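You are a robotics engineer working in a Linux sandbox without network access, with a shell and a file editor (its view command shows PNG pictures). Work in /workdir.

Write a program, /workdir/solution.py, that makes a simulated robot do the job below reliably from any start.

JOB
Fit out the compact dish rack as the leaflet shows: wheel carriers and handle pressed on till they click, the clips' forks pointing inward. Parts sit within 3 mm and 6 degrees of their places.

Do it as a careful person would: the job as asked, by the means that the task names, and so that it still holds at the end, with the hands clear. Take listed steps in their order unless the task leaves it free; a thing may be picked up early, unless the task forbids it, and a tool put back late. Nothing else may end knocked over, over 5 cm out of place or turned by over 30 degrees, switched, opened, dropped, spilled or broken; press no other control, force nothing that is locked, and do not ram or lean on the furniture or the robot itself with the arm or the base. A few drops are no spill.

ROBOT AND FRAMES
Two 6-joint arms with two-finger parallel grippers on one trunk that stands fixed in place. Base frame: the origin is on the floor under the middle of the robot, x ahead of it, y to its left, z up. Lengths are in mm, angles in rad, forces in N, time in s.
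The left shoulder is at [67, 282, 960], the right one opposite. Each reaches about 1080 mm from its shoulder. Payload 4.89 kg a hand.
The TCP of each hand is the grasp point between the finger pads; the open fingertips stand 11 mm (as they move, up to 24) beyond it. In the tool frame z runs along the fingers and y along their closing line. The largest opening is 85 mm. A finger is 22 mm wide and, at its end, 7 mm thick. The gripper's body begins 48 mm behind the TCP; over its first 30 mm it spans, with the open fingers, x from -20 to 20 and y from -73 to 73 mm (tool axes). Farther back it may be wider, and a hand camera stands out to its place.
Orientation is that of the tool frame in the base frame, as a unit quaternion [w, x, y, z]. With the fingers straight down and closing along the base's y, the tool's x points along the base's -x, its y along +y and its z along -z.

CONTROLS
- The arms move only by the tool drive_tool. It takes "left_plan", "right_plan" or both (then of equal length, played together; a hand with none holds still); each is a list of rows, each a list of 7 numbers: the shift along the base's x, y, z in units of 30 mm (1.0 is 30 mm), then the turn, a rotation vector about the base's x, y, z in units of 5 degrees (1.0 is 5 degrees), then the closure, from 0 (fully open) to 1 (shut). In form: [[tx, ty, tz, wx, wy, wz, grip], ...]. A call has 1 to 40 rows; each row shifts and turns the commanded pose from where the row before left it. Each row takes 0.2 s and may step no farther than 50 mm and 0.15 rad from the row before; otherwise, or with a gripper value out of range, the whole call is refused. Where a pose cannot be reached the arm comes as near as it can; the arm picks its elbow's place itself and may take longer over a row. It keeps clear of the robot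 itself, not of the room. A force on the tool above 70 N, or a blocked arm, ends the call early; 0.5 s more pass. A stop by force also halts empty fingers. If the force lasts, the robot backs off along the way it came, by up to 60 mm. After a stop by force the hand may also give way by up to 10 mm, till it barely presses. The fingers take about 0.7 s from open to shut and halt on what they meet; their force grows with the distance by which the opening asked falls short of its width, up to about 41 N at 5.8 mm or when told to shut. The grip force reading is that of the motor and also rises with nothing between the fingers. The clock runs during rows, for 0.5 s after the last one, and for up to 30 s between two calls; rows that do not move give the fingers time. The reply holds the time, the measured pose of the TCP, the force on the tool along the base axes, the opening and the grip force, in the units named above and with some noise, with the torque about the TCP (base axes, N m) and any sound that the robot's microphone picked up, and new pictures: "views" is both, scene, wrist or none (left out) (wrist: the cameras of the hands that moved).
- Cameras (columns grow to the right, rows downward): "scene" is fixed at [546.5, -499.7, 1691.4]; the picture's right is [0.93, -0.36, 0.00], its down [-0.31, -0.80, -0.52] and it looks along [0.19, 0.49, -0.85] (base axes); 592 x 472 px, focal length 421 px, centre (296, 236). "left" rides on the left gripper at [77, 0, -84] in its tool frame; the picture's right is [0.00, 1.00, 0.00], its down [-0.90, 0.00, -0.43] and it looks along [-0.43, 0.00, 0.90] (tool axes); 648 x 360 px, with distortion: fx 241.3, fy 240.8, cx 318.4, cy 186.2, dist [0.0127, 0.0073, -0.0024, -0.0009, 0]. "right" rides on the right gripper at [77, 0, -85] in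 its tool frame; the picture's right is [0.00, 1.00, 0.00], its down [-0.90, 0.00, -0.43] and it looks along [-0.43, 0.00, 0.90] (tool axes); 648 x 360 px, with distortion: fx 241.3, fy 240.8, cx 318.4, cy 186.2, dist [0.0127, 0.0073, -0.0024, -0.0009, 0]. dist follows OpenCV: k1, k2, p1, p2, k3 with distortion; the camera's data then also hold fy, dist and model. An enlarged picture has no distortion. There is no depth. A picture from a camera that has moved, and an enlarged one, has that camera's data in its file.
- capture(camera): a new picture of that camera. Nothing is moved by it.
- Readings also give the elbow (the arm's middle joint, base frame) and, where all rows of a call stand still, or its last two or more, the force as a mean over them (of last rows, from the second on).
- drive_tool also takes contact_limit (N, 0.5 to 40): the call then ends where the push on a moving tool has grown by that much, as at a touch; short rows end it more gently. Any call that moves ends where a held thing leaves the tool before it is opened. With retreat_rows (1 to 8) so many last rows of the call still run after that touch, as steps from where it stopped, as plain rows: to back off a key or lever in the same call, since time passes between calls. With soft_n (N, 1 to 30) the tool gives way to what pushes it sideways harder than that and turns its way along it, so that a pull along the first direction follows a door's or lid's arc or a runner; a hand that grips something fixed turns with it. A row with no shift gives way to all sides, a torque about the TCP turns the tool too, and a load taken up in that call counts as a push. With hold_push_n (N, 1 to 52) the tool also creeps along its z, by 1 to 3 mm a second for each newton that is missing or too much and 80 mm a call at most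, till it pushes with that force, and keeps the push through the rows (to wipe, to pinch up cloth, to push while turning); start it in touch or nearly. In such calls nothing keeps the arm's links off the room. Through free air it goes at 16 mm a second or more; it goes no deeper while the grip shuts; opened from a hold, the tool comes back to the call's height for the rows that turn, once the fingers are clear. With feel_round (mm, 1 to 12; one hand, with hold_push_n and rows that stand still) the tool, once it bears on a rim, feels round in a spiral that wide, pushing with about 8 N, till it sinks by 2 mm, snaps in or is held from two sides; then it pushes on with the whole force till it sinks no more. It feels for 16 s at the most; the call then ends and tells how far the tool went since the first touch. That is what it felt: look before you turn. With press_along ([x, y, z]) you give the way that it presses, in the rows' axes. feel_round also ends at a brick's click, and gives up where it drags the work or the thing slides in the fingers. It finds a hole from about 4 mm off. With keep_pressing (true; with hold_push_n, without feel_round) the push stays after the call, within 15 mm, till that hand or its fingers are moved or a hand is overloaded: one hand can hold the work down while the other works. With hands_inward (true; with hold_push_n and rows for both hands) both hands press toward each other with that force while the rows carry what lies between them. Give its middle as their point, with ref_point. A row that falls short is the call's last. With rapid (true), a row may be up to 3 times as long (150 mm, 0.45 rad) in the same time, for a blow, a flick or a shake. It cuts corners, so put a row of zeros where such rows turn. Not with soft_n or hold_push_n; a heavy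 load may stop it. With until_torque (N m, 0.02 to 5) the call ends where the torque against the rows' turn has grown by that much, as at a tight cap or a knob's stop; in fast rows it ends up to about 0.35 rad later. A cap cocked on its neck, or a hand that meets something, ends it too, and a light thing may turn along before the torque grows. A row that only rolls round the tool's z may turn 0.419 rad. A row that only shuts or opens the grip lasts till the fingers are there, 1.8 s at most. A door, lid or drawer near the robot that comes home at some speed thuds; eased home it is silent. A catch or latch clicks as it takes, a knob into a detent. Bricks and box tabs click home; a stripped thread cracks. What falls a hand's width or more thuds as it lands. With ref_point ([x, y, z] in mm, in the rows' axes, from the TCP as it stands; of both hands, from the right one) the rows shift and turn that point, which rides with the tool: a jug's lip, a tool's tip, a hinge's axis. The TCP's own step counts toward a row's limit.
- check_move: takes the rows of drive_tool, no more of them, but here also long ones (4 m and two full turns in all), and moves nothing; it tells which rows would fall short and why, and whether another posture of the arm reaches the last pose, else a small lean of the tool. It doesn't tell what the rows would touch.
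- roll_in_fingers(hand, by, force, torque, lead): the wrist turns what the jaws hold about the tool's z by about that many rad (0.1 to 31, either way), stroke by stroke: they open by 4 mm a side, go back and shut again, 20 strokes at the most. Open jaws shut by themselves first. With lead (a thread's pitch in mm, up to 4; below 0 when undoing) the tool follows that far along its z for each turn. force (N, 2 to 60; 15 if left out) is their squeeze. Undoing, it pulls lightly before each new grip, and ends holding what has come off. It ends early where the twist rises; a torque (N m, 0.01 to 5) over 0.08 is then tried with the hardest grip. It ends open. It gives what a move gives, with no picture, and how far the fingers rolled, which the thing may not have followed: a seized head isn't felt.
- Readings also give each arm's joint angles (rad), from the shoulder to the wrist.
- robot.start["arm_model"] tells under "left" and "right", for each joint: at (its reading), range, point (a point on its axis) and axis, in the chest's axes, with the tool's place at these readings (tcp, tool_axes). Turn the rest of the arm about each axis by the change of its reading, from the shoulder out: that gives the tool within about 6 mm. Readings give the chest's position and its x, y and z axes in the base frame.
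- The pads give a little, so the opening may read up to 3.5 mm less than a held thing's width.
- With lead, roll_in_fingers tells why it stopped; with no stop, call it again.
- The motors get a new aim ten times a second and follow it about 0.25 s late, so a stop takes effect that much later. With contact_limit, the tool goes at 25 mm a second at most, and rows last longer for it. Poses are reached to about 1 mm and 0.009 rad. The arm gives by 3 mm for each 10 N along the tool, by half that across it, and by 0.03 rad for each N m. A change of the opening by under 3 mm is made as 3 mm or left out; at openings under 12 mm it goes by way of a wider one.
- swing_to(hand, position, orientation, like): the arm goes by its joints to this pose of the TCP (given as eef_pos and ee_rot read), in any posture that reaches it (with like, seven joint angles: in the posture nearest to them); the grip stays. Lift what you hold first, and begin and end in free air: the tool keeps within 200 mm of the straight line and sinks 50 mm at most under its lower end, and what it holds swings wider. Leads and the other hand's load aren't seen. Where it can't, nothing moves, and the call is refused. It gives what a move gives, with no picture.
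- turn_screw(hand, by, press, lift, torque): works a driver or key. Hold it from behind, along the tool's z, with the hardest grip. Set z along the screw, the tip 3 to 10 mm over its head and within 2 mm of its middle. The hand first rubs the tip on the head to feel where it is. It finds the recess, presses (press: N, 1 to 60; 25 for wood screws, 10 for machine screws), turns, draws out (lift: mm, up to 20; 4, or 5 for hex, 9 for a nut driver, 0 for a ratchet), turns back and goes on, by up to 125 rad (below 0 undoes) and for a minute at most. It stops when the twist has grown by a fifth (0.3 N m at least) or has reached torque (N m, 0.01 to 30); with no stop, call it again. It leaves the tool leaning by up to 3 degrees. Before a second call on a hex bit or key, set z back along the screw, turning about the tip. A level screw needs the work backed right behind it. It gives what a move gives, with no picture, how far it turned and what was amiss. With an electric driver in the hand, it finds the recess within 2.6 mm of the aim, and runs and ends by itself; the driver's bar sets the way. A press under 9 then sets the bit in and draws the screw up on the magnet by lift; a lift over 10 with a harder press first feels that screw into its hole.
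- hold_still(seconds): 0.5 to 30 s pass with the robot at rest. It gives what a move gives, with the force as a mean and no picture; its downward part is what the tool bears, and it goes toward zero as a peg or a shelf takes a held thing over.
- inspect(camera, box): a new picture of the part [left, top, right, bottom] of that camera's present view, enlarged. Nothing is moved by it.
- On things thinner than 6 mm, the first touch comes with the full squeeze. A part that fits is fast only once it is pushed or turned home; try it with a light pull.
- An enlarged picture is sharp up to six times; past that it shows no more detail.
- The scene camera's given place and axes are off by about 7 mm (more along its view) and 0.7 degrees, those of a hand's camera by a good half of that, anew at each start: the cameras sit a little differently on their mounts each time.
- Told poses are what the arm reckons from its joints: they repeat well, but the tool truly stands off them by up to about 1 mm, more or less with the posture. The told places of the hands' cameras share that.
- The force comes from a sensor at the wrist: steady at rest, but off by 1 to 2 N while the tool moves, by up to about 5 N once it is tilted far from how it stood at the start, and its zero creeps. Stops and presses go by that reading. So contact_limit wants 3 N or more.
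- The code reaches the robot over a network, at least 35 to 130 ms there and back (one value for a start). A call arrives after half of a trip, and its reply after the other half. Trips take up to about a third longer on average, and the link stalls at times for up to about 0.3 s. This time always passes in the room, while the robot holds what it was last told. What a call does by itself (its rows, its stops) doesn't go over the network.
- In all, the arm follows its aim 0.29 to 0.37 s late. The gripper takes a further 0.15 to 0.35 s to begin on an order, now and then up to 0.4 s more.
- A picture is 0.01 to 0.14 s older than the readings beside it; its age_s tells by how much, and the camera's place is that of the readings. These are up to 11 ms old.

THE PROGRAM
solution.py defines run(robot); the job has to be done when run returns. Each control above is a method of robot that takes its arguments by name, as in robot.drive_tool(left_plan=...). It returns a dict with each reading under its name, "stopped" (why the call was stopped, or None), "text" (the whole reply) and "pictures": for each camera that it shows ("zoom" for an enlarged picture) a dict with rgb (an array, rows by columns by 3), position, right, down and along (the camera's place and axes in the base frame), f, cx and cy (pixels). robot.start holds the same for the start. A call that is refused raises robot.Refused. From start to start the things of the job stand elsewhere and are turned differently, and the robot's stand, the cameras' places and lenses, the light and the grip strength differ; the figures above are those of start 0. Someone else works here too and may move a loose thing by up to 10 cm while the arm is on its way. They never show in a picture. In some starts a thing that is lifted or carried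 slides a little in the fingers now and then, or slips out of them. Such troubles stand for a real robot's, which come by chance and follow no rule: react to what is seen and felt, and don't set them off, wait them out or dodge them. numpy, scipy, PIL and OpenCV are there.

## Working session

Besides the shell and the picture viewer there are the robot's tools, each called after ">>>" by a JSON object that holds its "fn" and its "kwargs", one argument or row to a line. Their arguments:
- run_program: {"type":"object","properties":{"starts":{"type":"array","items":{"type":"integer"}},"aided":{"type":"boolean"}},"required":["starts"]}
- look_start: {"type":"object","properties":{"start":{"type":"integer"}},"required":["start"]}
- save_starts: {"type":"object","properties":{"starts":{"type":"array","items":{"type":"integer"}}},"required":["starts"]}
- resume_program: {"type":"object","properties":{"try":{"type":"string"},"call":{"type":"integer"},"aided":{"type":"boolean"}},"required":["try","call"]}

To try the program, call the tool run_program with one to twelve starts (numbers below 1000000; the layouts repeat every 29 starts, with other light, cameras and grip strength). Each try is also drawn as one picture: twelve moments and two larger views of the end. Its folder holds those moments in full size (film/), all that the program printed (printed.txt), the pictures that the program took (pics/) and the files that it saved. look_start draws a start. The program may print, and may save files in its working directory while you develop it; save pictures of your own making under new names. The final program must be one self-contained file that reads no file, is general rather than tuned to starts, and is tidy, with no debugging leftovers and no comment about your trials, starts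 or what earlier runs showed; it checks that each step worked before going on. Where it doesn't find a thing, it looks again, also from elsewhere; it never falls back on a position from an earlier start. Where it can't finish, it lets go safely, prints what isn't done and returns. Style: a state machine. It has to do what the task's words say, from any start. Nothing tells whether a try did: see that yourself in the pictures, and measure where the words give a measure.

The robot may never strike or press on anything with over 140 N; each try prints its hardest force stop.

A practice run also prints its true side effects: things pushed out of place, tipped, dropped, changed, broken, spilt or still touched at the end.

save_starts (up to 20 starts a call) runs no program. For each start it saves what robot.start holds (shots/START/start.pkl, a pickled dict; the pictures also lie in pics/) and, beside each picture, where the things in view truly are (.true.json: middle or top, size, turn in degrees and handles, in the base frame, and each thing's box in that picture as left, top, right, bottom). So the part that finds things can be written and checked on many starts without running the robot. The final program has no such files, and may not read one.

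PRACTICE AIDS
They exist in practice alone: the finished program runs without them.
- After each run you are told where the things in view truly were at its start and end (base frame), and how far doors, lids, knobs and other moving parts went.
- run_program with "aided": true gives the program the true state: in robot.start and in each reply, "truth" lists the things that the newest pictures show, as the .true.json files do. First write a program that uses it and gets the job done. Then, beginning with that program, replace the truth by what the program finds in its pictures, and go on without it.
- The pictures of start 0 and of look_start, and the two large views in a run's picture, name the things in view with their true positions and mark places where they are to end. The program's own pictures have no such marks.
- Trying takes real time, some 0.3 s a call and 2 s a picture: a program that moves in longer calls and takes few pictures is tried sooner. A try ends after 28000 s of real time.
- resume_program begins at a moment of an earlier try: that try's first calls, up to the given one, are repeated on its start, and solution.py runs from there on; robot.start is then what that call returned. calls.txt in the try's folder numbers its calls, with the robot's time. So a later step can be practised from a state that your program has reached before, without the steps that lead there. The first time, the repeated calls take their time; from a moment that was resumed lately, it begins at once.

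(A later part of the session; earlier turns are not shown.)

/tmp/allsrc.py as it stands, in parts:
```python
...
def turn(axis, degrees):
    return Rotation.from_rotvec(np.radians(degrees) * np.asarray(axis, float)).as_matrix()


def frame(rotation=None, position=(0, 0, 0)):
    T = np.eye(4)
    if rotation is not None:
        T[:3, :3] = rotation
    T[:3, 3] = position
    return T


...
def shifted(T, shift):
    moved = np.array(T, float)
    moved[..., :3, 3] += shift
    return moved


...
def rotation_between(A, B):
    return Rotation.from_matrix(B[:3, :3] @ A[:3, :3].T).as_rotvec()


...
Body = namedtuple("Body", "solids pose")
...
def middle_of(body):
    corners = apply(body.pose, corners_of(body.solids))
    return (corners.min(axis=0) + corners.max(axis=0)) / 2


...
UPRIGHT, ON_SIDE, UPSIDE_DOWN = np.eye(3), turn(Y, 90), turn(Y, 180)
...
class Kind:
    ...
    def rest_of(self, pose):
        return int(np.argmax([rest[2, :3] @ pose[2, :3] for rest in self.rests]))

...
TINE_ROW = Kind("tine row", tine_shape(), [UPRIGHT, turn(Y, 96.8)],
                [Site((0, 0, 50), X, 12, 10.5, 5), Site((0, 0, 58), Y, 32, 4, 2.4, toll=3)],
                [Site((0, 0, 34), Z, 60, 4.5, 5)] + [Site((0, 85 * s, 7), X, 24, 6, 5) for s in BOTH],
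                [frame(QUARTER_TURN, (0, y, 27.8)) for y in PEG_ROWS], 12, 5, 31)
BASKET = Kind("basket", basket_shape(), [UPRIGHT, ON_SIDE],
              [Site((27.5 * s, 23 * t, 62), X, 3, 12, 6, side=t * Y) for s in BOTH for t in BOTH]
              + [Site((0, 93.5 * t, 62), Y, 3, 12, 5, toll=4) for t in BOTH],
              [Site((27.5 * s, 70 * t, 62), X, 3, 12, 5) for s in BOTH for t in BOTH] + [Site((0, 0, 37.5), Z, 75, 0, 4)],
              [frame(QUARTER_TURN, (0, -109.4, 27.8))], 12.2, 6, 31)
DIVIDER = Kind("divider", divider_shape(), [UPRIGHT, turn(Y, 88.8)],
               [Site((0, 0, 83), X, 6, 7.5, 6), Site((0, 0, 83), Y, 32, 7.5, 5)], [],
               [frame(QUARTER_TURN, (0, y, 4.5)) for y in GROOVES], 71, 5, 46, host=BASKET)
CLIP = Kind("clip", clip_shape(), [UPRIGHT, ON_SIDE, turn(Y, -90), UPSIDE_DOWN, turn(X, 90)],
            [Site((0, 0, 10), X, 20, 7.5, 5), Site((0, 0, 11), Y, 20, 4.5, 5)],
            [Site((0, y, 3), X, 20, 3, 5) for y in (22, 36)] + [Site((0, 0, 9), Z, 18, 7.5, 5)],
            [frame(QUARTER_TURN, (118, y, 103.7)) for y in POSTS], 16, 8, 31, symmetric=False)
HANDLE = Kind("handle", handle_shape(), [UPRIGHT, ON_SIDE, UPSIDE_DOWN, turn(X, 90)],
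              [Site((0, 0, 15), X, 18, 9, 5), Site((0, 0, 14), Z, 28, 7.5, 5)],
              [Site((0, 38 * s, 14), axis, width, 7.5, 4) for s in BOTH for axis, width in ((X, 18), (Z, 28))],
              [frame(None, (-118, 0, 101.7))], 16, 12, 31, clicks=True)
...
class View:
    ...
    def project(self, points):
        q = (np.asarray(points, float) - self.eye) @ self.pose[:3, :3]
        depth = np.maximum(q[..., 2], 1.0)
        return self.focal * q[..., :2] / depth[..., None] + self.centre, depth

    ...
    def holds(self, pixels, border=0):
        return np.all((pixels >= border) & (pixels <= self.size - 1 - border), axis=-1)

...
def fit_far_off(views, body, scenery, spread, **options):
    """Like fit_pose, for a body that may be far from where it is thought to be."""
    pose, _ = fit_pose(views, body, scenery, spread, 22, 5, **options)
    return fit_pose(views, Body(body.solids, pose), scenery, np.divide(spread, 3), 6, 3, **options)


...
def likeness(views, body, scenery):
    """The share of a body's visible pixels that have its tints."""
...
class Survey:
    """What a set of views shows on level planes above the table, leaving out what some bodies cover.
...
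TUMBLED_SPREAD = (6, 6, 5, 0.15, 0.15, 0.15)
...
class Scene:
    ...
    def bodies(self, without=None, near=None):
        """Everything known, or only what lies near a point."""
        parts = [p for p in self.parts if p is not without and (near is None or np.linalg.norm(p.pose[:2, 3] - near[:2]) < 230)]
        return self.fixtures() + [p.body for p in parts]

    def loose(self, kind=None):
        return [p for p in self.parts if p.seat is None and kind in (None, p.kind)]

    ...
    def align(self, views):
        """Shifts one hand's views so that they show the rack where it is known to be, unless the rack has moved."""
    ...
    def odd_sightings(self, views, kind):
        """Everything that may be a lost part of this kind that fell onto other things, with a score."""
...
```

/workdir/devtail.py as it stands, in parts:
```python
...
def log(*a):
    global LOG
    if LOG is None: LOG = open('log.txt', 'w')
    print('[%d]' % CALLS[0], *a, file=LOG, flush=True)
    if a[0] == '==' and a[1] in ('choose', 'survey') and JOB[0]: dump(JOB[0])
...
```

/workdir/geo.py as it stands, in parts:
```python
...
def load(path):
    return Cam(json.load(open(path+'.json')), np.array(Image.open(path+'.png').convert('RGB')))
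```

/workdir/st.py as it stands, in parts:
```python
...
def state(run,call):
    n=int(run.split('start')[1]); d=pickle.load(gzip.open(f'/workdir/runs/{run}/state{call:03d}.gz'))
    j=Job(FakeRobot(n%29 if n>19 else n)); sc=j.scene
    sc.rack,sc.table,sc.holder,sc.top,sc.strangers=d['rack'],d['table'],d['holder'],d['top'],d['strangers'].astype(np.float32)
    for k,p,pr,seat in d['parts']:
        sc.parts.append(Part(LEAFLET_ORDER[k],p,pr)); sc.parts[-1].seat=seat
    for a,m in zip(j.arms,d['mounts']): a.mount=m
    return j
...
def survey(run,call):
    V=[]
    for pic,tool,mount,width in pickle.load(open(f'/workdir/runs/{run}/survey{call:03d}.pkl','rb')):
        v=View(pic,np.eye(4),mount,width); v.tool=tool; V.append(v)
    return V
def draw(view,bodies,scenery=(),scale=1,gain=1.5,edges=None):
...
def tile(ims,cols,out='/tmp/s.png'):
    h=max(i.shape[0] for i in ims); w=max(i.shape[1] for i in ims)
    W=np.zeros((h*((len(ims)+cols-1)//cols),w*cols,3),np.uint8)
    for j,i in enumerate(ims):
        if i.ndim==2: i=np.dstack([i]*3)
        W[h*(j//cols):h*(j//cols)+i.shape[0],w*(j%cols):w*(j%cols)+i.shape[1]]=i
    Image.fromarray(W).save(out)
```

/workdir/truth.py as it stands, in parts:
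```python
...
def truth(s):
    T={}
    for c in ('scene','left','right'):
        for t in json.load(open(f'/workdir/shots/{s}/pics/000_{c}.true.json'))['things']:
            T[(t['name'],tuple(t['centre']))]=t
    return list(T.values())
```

View /tmp/s.png

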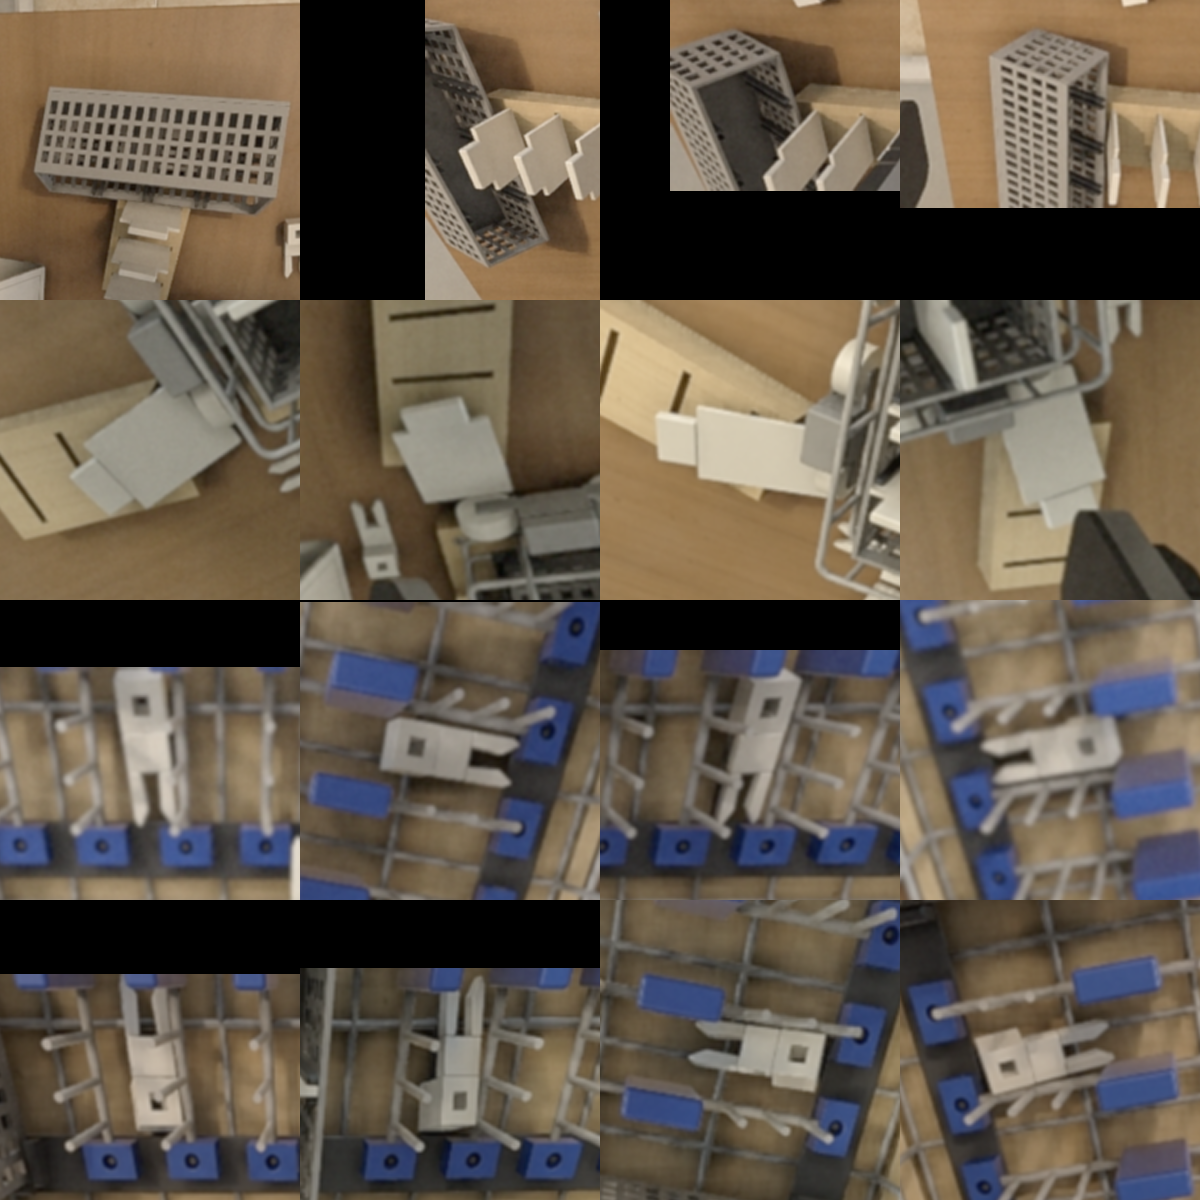

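```bash
cd /workdir && cat > t47.py <<'E'
from st import *
def crops(V,body,scen,half=70,n=4):
    ims=[]
    for v in V:
        c,d=v.project(middle_of(body))
        if v.holds(c,10):
            s=300/(2*half*v.focal/d)
            im=draw(v,[body],scen,scale=s,edges=True); x,y=(c*s).astype(int); im=np.pad(im,((150,150),(150,150),(0,0)))
            ims.append((d,im[y:y+300,x:x+300]))
    ims=[i for _,i in sorted(ims,key=lambda t:t[0])][:n]
    return ims+[np.zeros((300,300,3),np.uint8)]*(n-len(ims))
def aligned(run,call):
    S=sorted(int(f[-6:-3]) for f in glob.glob(f'runs/{run}/state*.gz')); prev=max([s for s in S if s<call])
    return state(run,prev),survey(run,call)
if __name__=='__main__':
    ims=[]
    j=state('021_start14',417); V=survey('021_start14',417); sc=j.scene
    p=[p for p in sc.loose(DIVIDER)][0]; print(p.pose, middle_of(p.body), sc.holder)
    ims+=crops(V,p.body,sc.bodies(p))
    T=pickle.load(open('runs/021_start14/truth.pkl','rb')); k=max(T); print([t for t in T[k] if 'divider' in str(t)][:1] if isinstance(T[k],list) else T[k])
    for run,call,mid,rots in (('021_start4',464,(822,72,771),[turn(Z,-90)@UPSIDE_DOWN]),('021_start12',605,(816,31,769),[turn(Z,90)])):
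        j=state(run,call); V=survey(run,call); sc=j.scene
        for R in rots:
            P=frame(R); P=shifted(P,np.array(mid)-middle_of(Body(CLIP.solids,P)))
            pose,fit=fit_far_off(V,Body(CLIP.solids,P),sc.bodies(),TUMBLED_SPREAD)
            print(run,middle_of(Body(CLIP.solids,pose)),np.degrees(rotation_between(P,pose)),fit.support,fit.count,likeness(V,Body(CLIP.solids,pose),sc.bodies()))
            ims+=crops(V,Body(CLIP.solids,pose),sc.bodies(),45)
    tile(ims,4)
E
OMP_NUM_THREADS=1 python3 t47.py
```

```text
[[   0.08   -0.98    0.21  880.82]
 [  -0.17   -0.22   -0.96 -146.17]
 [   0.98    0.04   -0.19  762.8 ]
 [   0.      0.      0.      1.  ]] [ 888.23 -189.26  753.82] [[   0.21   -0.98   -0.    878.78]
 [   0.98    0.21    0.   -232.71]
 [  -0.     -0.      1.    740.3 ]
 [   0.      0.      0.      1.  ]]
[{'name': 'basket divider', 'centre': [884.0, -187.0, 772.0], 'size': [51.0, 6.0, 92.0], 'yaw': 1.0, 'tilt': 72, 'foot_top_z': [753.0, 792.0]}]
021_start4 [821.7   70.34 774.16] [-1.74  9.25  2.18] 0.9184067819111168 331 0.5394187842201319
021_start12 [814.44  32.52 775.18] [-9.74  0.72 -0.07] 0.7209272783223671 348 0.5229325621461974
```

View /tmp/s.png

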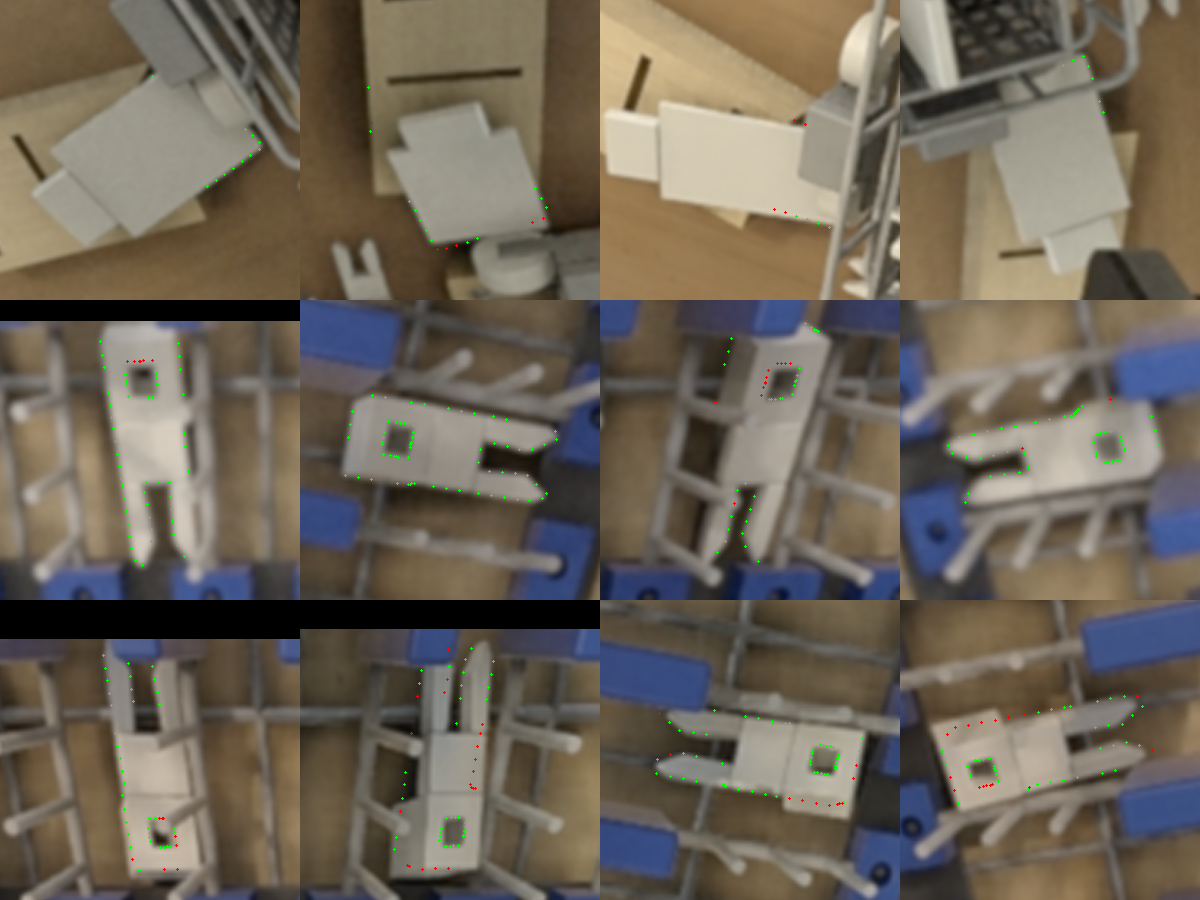

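```bash
cd /workdir && cat t32.py; cat > t48.py <<'E'
from t47 import *
j,V=aligned('021_start4',464); sc=j.scene
known=sc.bodies(); known=[b for b in known if b.solids is not CLIP.solids or b.pose[2,3]>830 and abs(b.pose[1,3]-146)<9]
S=Survey(V,sc.table,[Body([s for s in b.solids if s.tint != "wood"], b.pose) for b in known])
ims=[]
for v,m in zip(V,S.masks):
    c,d=v.project(np.array((822,72,771.)))
    if v.holds(c,10):
        s=200/(2*60*v.focal/d); x,y=(c*s).astype(int)
        row=[]
        for im in (draw(v,[]),np.dstack([m['seen']]*3),np.dstack([m['seen']-m['timber']]*3),np.dstack([m['white']]*3),np.dstack([m['seen']-m['table']]*3)):
            im=np.pad(cv2.resize(im,None,fx=s,fy=s),((100,100),(100,100),(0,0))); row.append(im[y:y+200,x:x+200])
        ims+=row
tile(ims[:25],5)
E
OMP_NUM_THREADS=1 python3 t48.py
```

```text
from st import *
import resource
run,call=sys.argv[1].split(':'); call=int(call)
j=state(run,call); V=survey(run,call); sc=j.scene; pass
if len(sys.argv)>3: log=lambda *a:print(*a)
for kind in LEAFLET_ORDER:
    if kind.name[:4] not in sys.argv[2]: continue
    allp=list(sc.parts); gone=(sc.loose(kind) or [None])[0]
    for drop in (gone,):
        sc.parts=[p for p in allp if p is not drop]; t=time.time(); sc.lost=[drop]
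        S=sorted(sc.odd_sightings(V,kind),key=lambda s:-s[0])
        print(kind.name,'%.0fs'%(time.time()-t),resource.getrusage(0).ru_maxrss//1000,'MB',None if drop is None else drop.pose[:2,3].round(),' '.join('%.2f r%d%s(%d,%d,%d)'%(s,kind.rest_of(p.pose),'^'*p.propped,*p.pose[:3,3]) for s,p in S[:6]),flush=True)
    sc.parts=allp
```

View /tmp/s.png

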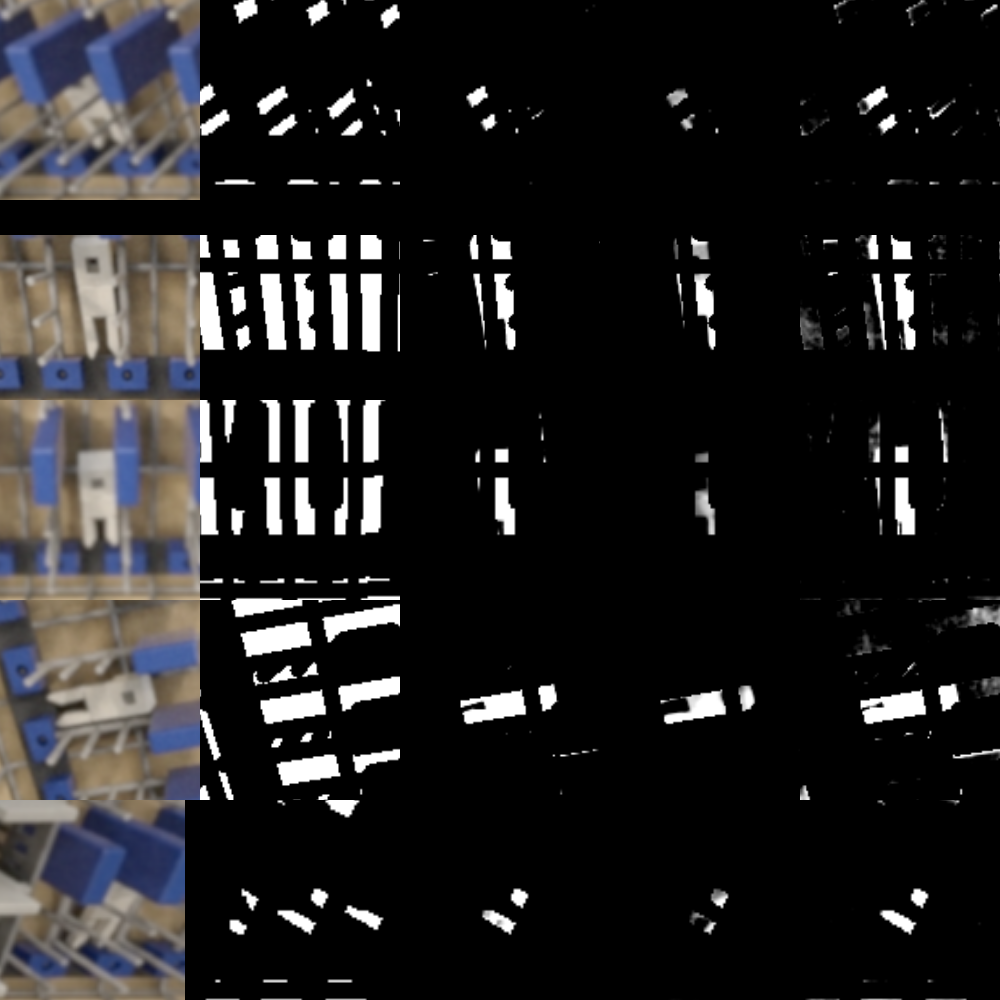

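```bash
cd /workdir && for r in 019_start7 019_start18 017_start13 017_start16 017_start18 017_start19 021_start4 021_start12 021_start14 021_start8; do echo "$r: $(ls runs/$r | grep -E 'survey|state' | sed 's/.gz//;s/.pkl//;s/state/s/;s/survey/V/' | tr '\n' ' ')"; grep -E "TROUBLE|stock" runs/$r/log.txt | cut -c1-110 | tail -n +2 | head -7; done
```

```text
019_start7: s024 s044 s068 s085 s102 s129 s144 s163 s191 s212 s231 s252 s268 s286 s307 s325 s347 s368 s389 s436 s452 s559 s580 s602 s624 s646 V024 V580 V602 V624 V646 
[558] TROUBLE the handle doesn't seem to sit right
[580] stock {'handle': 1} 
[602] stock {'handle': 1} 
[624] stock {} hand.r1^(664,50)0.57
[646] stock {} hand.r1^(664,49)0.85
019_start18: s024 s041 s058 s081 s096 s114 s138 s158 s174 s201 s216 s236 s254 s271 s291 s309 s322 s344 s356 s378 s400 s422 s444 s466 s482 s501 s521 s540 s559 s576 s594 s610 s628 s650 s672 V024 V344 V378 V422 V466 V672 
[319] TROUBLE the tine row slipped out
[344] stock {} divi.r0^(884,-366)0.85 divi.r0^(903,-288)0.83 divi.r0^(894,-327)0.81 tine.r0(984,313)0.74 bask.
[353] TROUBLE the tine row slipped out
[378] stock {'tine row': 1} divi.r0^(894,-326)0.85 divi.r0^(904,-287)0.84 divi.r0^(884,-365)0.83 clip.r0(669,-
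[387] TROUBLE the left hand didn't get where it should
[390] TROUBLE the left hand didn't get where it should
[422] stock {'tine row': 1} divi.r0^(884,-364)0.89 divi.r0^(894,-327)0.87 divi.r0^(903,-288)0.87 clip.r0(670,-
017_start13: s024 s048 s070 s086 s111 s131 s156 s174 s192 s209 s227 s249 s282 s303 s325 s347 s369 V024 V249 V303 V325 V347 V369 
[226] TROUBLE the tine row doesn't seem to sit right
[249] stock {'tine row': 1} clip.r0^(609,-394)0.83 divi.r0^(874,-188)0.81 divi.r0^(873,-228)0.79 divi.r0^(872,
[281] TROUBLE the tine row doesn't seem to sit right
[303] stock {'tine row': 2} clip.r0^(609,-394)0.86 divi.r0^(874,-187)0.80 divi.r0^(873,-228)0.79 divi.r0^(872,
[325] stock {'tine row': 2} divi.r0^(874,-187)0.84 hand.r1(590,116)0.79 divi.r0^(873,-227)0.77 divi.r0^(873,-2
[347] stock {'tine row': 2} divi.r0^(874,-188)0.83 divi.r0^(874,-228)0.81 divi.r0^(872,-266)0.79 clip.r0(609,-
[369] stock {'tine row': 2} divi.r0^(873,-228)0.79 divi.r0^(874,-187)0.78 divi.r0^(872,-267)0.76 hand.r4(589,1
017_start16: s024 s045 s068 s085 s104 s122 s143 s169 s181 s204 s212 s235 s250 s272 s297 s317 s334 s355 s372 s389 s410 s432 s454 s476 V024 V204 V235 V410 V432 V454 V476 
[178] TROUBLE the right hand was stopped as it rose
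[204] stock {} hand.r1(645,431)0.81 divi.r0^(887,-182)0.81 divi.r0^(889,-222)0.79 divi.r0^(892,-261)0.76 tine.
[235] stock {} hand.r1(645,431)0.81 divi.r0^(887,-182)0.79 tine.r0(1024,404)0.78 divi.r0^(890,-222)0.77 tine.r
[388] TROUBLE the tine row doesn't seem to sit right
[410] stock {'tine row': 1} divi.r0^(887,-182)0.81 hand.r1(645,431)0.81 divi.r0^(892,-262)0.77 divi.r0^(889,-2
[432] stock {'tine row': 1} divi.r0^(887,-182)0.83 clip.r0(758,-198)0.83 divi.r0^(893,-262)0.75 divi.r0^(890,-
[454] stock {'tine row': 1} divi.r0^(887,-182)0.86 divi.r0^(892,-261)0.81 hand.r1(645,431)0.79 divi.r0^(889,-2
017_start18: s024 s045 s050 s071 s090 s109 s132 s150 s166 s192 s213 s225 s251 s271 s287 s308 s344 s361 s377 s398 s417 s438 s460 s482 s504 V024 V071 V438 V460 V482 V504 
[48] TROUBLE the wheel carrier isn't where it was seen
[71] stock {} divi.r0^(903,-287)0.85 divi.r0^(894,-326)0.84 divi.r0^(884,-365)0.83 clip.r0(669,-464)0.81 bask.
[416] TROUBLE the tine row doesn't seem to sit right
[438] stock {'tine row': 1} divi.r0^(904,-288)0.86 divi.r0^(885,-366)0.85 divi.r0^(895,-327)0.84 bask.r0(807,-
[460] stock {'tine row': 1} divi.r0^(905,-288)0.87 divi.r0^(895,-326)0.86 divi.r0^(886,-365)0.82 clip.r0(671,-
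[482] stock {'tine row': 1} divi.r0^(885,-365)0.88 hand.r0(630,272)0.88 divi.r0^(895,-326)0.86 divi.r0^(905,-2
[504] stock {'tine row': 1} divi.r0^(904,-288)0.86 divi.r0^(886,-365)0.83 divi.r0^(895,-327)0.81 bask.r0(807,-
017_start19: s024 s048 s071 s088 s107 s133 s144 s167 s176 s199 s208 s231 s249 s266 s290 s308 s320 s343 s362 s380 s397 s418 s423 s444 s465 s487 s509 s531 s553 V024 V167 V199 V231 V343 V418 V444 V487 V509 V531 V553 
[167] stock {} divi.r0^(937,-146)0.79 tine.r0(1053,370)0.76 divi.r0^(935,-186)0.76 tine.r0(898,433)0.75 tine.r
[199] stock {} divi.r0^(937,-146)0.83 divi.r0^(935,-186)0.78 tine.r0(1053,370)0.77 tine.r0(898,433)0.76 divi.r
[231] stock {} divi.r0^(937,-146)0.82 divi.r0^(935,-185)0.79 tine.r0(898,433)0.77 tine.r0(977,396)0.76 tine.r0
[317] TROUBLE the left hand was stopped as it rose
[343] stock {} divi.r0^(937,-145)0.80 tine.r0(1053,370)0.77 divi.r0^(935,-185)0.77 tine.r0(897,433)0.76 divi.r
[396] TROUBLE the tine row doesn't seem to sit right
[418] stock {'tine row': 1} divi.r0^(937,-145)0.80 divi.r0^(932,-224)0.78 divi.r0^(935,-185)0.75 bask.r0(892,-
021_start4: s024 s052 s070 s095 s111 s133 s150 s169 s193 s211 s229 s247 s265 s283 s302 s322 s336 s359 s380 s401 s424 s441 s464 s486 s508 s530 V024 V359 V464 V486 V508 V530 
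[333] TROUBLE the divider slipped out
[359] stock {} divi.r1(793,-174)0.86 hand.r4(618,392)0.85 divi.r0^(878,-283)0.78 clip.r0(653,-316)0.70 clip.r0
[438] TROUBLE the clip slipped out
[464] stock {'clip': 1} hand.r4(618,392)0.84
[486] stock {'clip': 1} hand.r1(617,392)0.77
[508] stock {'clip': 1} hand.r1(617,392)0.84
[530] stock {'clip': 1} hand.r4(618,392)0.84
021_start12: s024 s048 s068 s083 s094 s117 s135 s161 s179 s197 s218 s237 s255 s274 s291 s309 s469 s492 s509 s527 s544 s565 s583 s605 s627 s649 s668 s690 s712 s734 V024 V117 V492 V605 V627 V649 V690 V712 V734 
[91] TROUBLE the fingers missed the wheel carrier
[117] stock {} divi.r0^(874,-195)0.82 divi.r0^(876,-235)0.78 hand.r1(623,418)0.77 tine.r0(798,349)0.74 tine.r0
[457] TROUBLE the basket doesn't go onto its seat
[492] stock {} divi.r0^(875,-195)0.82 divi.r0^(877,-235)0.80 hand.r1(624,418)0.76 divi.r0^(880,-275)0.75 bask.
[580] TROUBLE the clip slipped out
[605] stock {'clip': 1} hand.r1(624,418)0.76 clip.r0^(633,-384)0.48
[627] stock {'clip': 1} hand.r1(624,418)0.72 clip.r0^(633,-384)0.54
021_start14: s024 s052 s076 s101 s117 s142 s160 s179 s198 s218 s234 s253 s268 s291 s313 s333 s351 s373 s395 s417 V024 V291 V313 V373 V395 V417 
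[265] TROUBLE the divider slipped out
[291] stock {} divi.r0^(869,-273)0.79 divi.r0^(878,-235)0.70 clip.r0(763,-378)0.70 hand.r1(650,333)0.66 clip.r
[313] stock {} divi.r0^(870,-273)0.76 hand.r4(651,333)0.72 divi.r0^(878,-234)0.70 clip.r0(763,-377)0.69 divi.r
[373] stock {} clip.r0(763,-378)0.71 hand.r1(650,333)0.66 clip.r0(948,-92)0.65 divi.r2^(880,-146)0.65
[395] stock {} hand.r4(651,333)0.66 clip.r0(763,-377)0.66 divi.r2^(881,-146)0.63 clip.r0(948,-92)0.57
[417] stock {} hand.r1(650,333)0.80 clip.r0(763,-378)0.72 divi.r2^(880,-146)0.64 clip.r0(948,-93)0.47
021_start8: s024 s049 s071 s098 s117 s144 s160 s178 s195 s212 s230 s248 s271 s293 s315 s337 V024 V271 V293 V315 V337 
[245] TROUBLE the basket slipped out
[271] stock {} divi.r0^(924,-326)0.85 divi.r0^(929,-286)0.84 divi.r0^(918,-366)0.82 clip.r0(786,-346)0.73 clip
[293] stock {} divi.r0^(929,-285)0.84 divi.r0^(924,-326)0.80 hand.r1(616,217)0.77 divi.r0^(918,-365)0.70 clip.
[315] stock {} divi.r0^(918,-366)0.84 divi.r0^(924,-326)0.83 divi.r0^(929,-285)0.81 clip.r0(786,-346)0.79 hand
[337] stock {} divi.r0^(924,-327)0.85 divi.r0^(918,-366)0.80 divi.r0^(928,-286)0.79 clip.r0(786,-346)0.73 bask
```

```bash
cd /workdir && cat > bench.py <<'E'
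"""odd-search bench: python3 bench.py [-v] [names]"""
from t47 import *
CASES=[('021_start4',441,(464,486,508),CLIP,(822,71,773)),('021_start12',583,(605,627,649),CLIP,(815,32,773)),
 ('021_start14',268,(291,313,373),DIVIDER,(884,-187,772)),('021_start8',248,(271,293,315),BASKET,(925,-418,784)),
 ('019_start7',559,(580,602,624),HANDLE,None),('019_start18',356,(378,),TINE_ROW,None),
 ('017_start13',227,(249,),TINE_ROW,None),('017_start16',389,(410,432),TINE_ROW,None),('017_start18',417,(438,460),TINE_ROW,None),('017_start19',397,(418,),TINE_ROW,None)]
def setup(run,s,call,kind):
    j=state(run,s); sc=j.scene; V=survey(run,call)
    for views in (V[:5],V[5:]): sc.align(views)
    c=[p for p in sc.parts if p.kind is kind]
    if run.startswith('017'):
        import re
        seat=int([m for m in re.findall(r'\[(\d+)\] MOVE.*> S(\d)',open(f'runs/{run}/log.txt').read()) if int(m[0])<s][-1][1]); gone=[p for p in c if p.seat==seat][0]
    else: gone=max(c,key=lambda p:p.pose[2,3])
    sc.parts.remove(gone); sc.lost=[gone]
    if call>=373 and run=='021_start14': sc.parts=[p for p in state(run,351).scene.parts if not(p.kind is kind and p.seat is None)]
    return sc,V
if __name__=='__main__':
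    import st
    args=[a for a in sys.argv[1:] if a!='-v']
    if '-v' in sys.argv: st.log=lambda *a: a[0]=='  odd' and print(*a)
    ims=[]
    for run,s,calls,kind,truth in CASES:
        if args and not any(a in run+kind.name for a in args): continue
        for call in calls:
            sc,V=setup(run,s,call,kind); t=time.time()
            S=sorted(sc.odd_sightings(V,kind),key=lambda s:-s[0])
            print(run,call,kind.name,truth,'%.0fs'%(time.time()-t),' '.join('%.2f r%d%s(%d,%d,%d)'%(s,kind.rest_of(p.pose),'^'*p.propped,*middle_of(p.body)) for s,p in S[:4]),flush=True)
            if S: ims+=[cv2.resize(i,(220,220),interpolation=cv2.INTER_AREA) for i in crops(V,S[0][1].body,sc.bodies(),np.ptp(kind.corners,axis=0).max()*0.7,2)]
    tile(ims,6)
E
time OMP_NUM_THREADS=1 python3 bench.py
```

```text
021_start4 464 clip (822, 71, 773) 34s 0.17 r4^(824,76,772) 0.17 r4(821,73,770) 0.15 r1^(819,69,768) 0.14 r0^(815,69,769)
021_start4 486 clip (822, 71, 773) 52s 0.13 r4^(818,68,776) 0.12 r2^(818,71,787) 0.11 r1^(821,74,765) 0.11 r4(827,71,770)
021_start4 508 clip (822, 71, 773) 39s 0.25 r4^(817,71,793) 0.22 r1^(821,70,775) 0.19 r4^(811,70,792) 0.18 r1^(814,71,781)
021_start12 605 clip (815, 32, 773) 42s 0.19 r4^(834,28,789) 0.19 r0^(838,30,766) 0.17 r4^(834,28,789) 0.16 r1^(822,31,766)
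021_start12 627 clip (815, 32, 773) 41s 0.20 r1^(831,31,756) 0.18 r4^(832,34,790) 0.15 r1^(1043,-176,773) 0.15 r2^(1032,72,777)
021_start12 649 clip (815, 32, 773) 47s 0.23 r1^(817,29,795) 0.20 r2^(820,34,773) 0.20 r2^(831,34,775) 0.19 r4^(818,35,802)
021_start14 291 divider (884, -187, 772) 31s 0.55 r1^(886,-188,751) 0.54 r1^(887,-188,750) 0.52 r2^(887,-188,752) 0.51 r2^(887,-188,751)
021_start14 313 divider (884, -187, 772) 35s 0.75 r1^(883,-186,772) 0.75 r2^(883,-187,771) 0.55 r2^(889,-190,757) 0.54 r2^(888,-190,758)
021_start14 373 divider (884, -187, 772) 30s 0.78 r1^(883,-186,772) 0.78 r2^(883,-186,772) 0.78 r1^(883,-186,772) 0.78 r2^(883,-186,772)
021_start8 271 basket (925, -418, 784) 33s 0.31 r1^(929,-428,775) 0.29 r0^(922,-422,770) 0.29 r0^(922,-422,770) 0.27 r0^(926,-423,787)
021_start8 293 basket (925, -418, 784) 33s 0.44 r1^(921,-417,784) 0.26 r1^(928,-429,794) 0.25 r1^(920,-429,793) 0.25 r0^(921,-430,783)
021_start8 315 basket (925, -418, 784) 33s 0.25 r2^(922,-431,782) 0.25 r2^(925,-426,782) 0.25 r2^(924,-425,778) 0.25 r1^(923,-431,782)
019_start7 580 handle None 30s 0.20 r4^(670,50,773) 0.16 r0^(668,-6,853) 0.11 r3^(665,60,788) 0.08 r3^(660,41,803)
019_start7 602 handle None 31s 0.14 r3^(670,25,790) 0.12 r5^(672,17,798) 0.11 r3^(673,14,822) 0.10 r5^(668,31,794)
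019_start7 624 handle None 29s 0.14 r0^(661,51,778) 0.12 r3^(662,73,793) 0.10 r2^(666,57,787) 0.09 r5^(673,24,797)
Still running in the background as job /tmp/bash_jobs.1000/de05c6001327 (pid 2048).
```

```bash
cd /workdir && sleep 200; cat /tmp/bash_jobs.1000/de05c6001327/stdout | tail -9; cat /tmp/bash_jobs.1000/de05c6001327/stderr | tail -5
```

```text
019_start7 580 handle None 30s 0.20 r4^(670,50,773) 0.16 r0^(668,-6,853) 0.11 r3^(665,60,788) 0.08 r3^(660,41,803)
019_start7 602 handle None 31s 0.14 r3^(670,25,790) 0.12 r5^(672,17,798) 0.11 r3^(673,14,822) 0.10 r5^(668,31,794)
019_start7 624 handle None 29s 0.14 r0^(661,51,778) 0.12 r3^(662,73,793) 0.10 r2^(666,57,787) 0.09 r5^(673,24,797)
019_start18 378 tine row None 49s 0.56 r0^(775,27,800) 0.56 r0^(775,27,800) 0.56 r0^(775,27,800) 0.56 r0^(775,27,800)
017_start13 249 tine row None 35s 0.06 r0(787,183,772) 0.06 r1^(999,1,810) 0.05 r1^(999,57,810) 0.05 r1^(995,12,816)
017_start16 410 tine row None 40s 0.04 r0(777,182,772) 0.04 r0(777,182,772) 0.04 r0^(1007,82,814) 0.04 r0^(1005,72,818)
017_start16 432 tine row None 26s 0.06 r0(772,183,772) 0.05 r0(768,180,772) 0.04 r1^(1002,48,819) 0.03 r1^(999,26,813)
017_start18 438 tine row None 40s 0.04 r1^(996,-41,813) 0.04 r1^(1000,106,811) 0.03 r0^(999,24,811) 0.03 r1^(999,12,810)
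017_start18 460 tine row None 26s 0.04 r0(778,83,772) 0.04 r0(778,83,772) 0.03 r1^(992,-16,814) 0.02 r1^(967,108,875)
```

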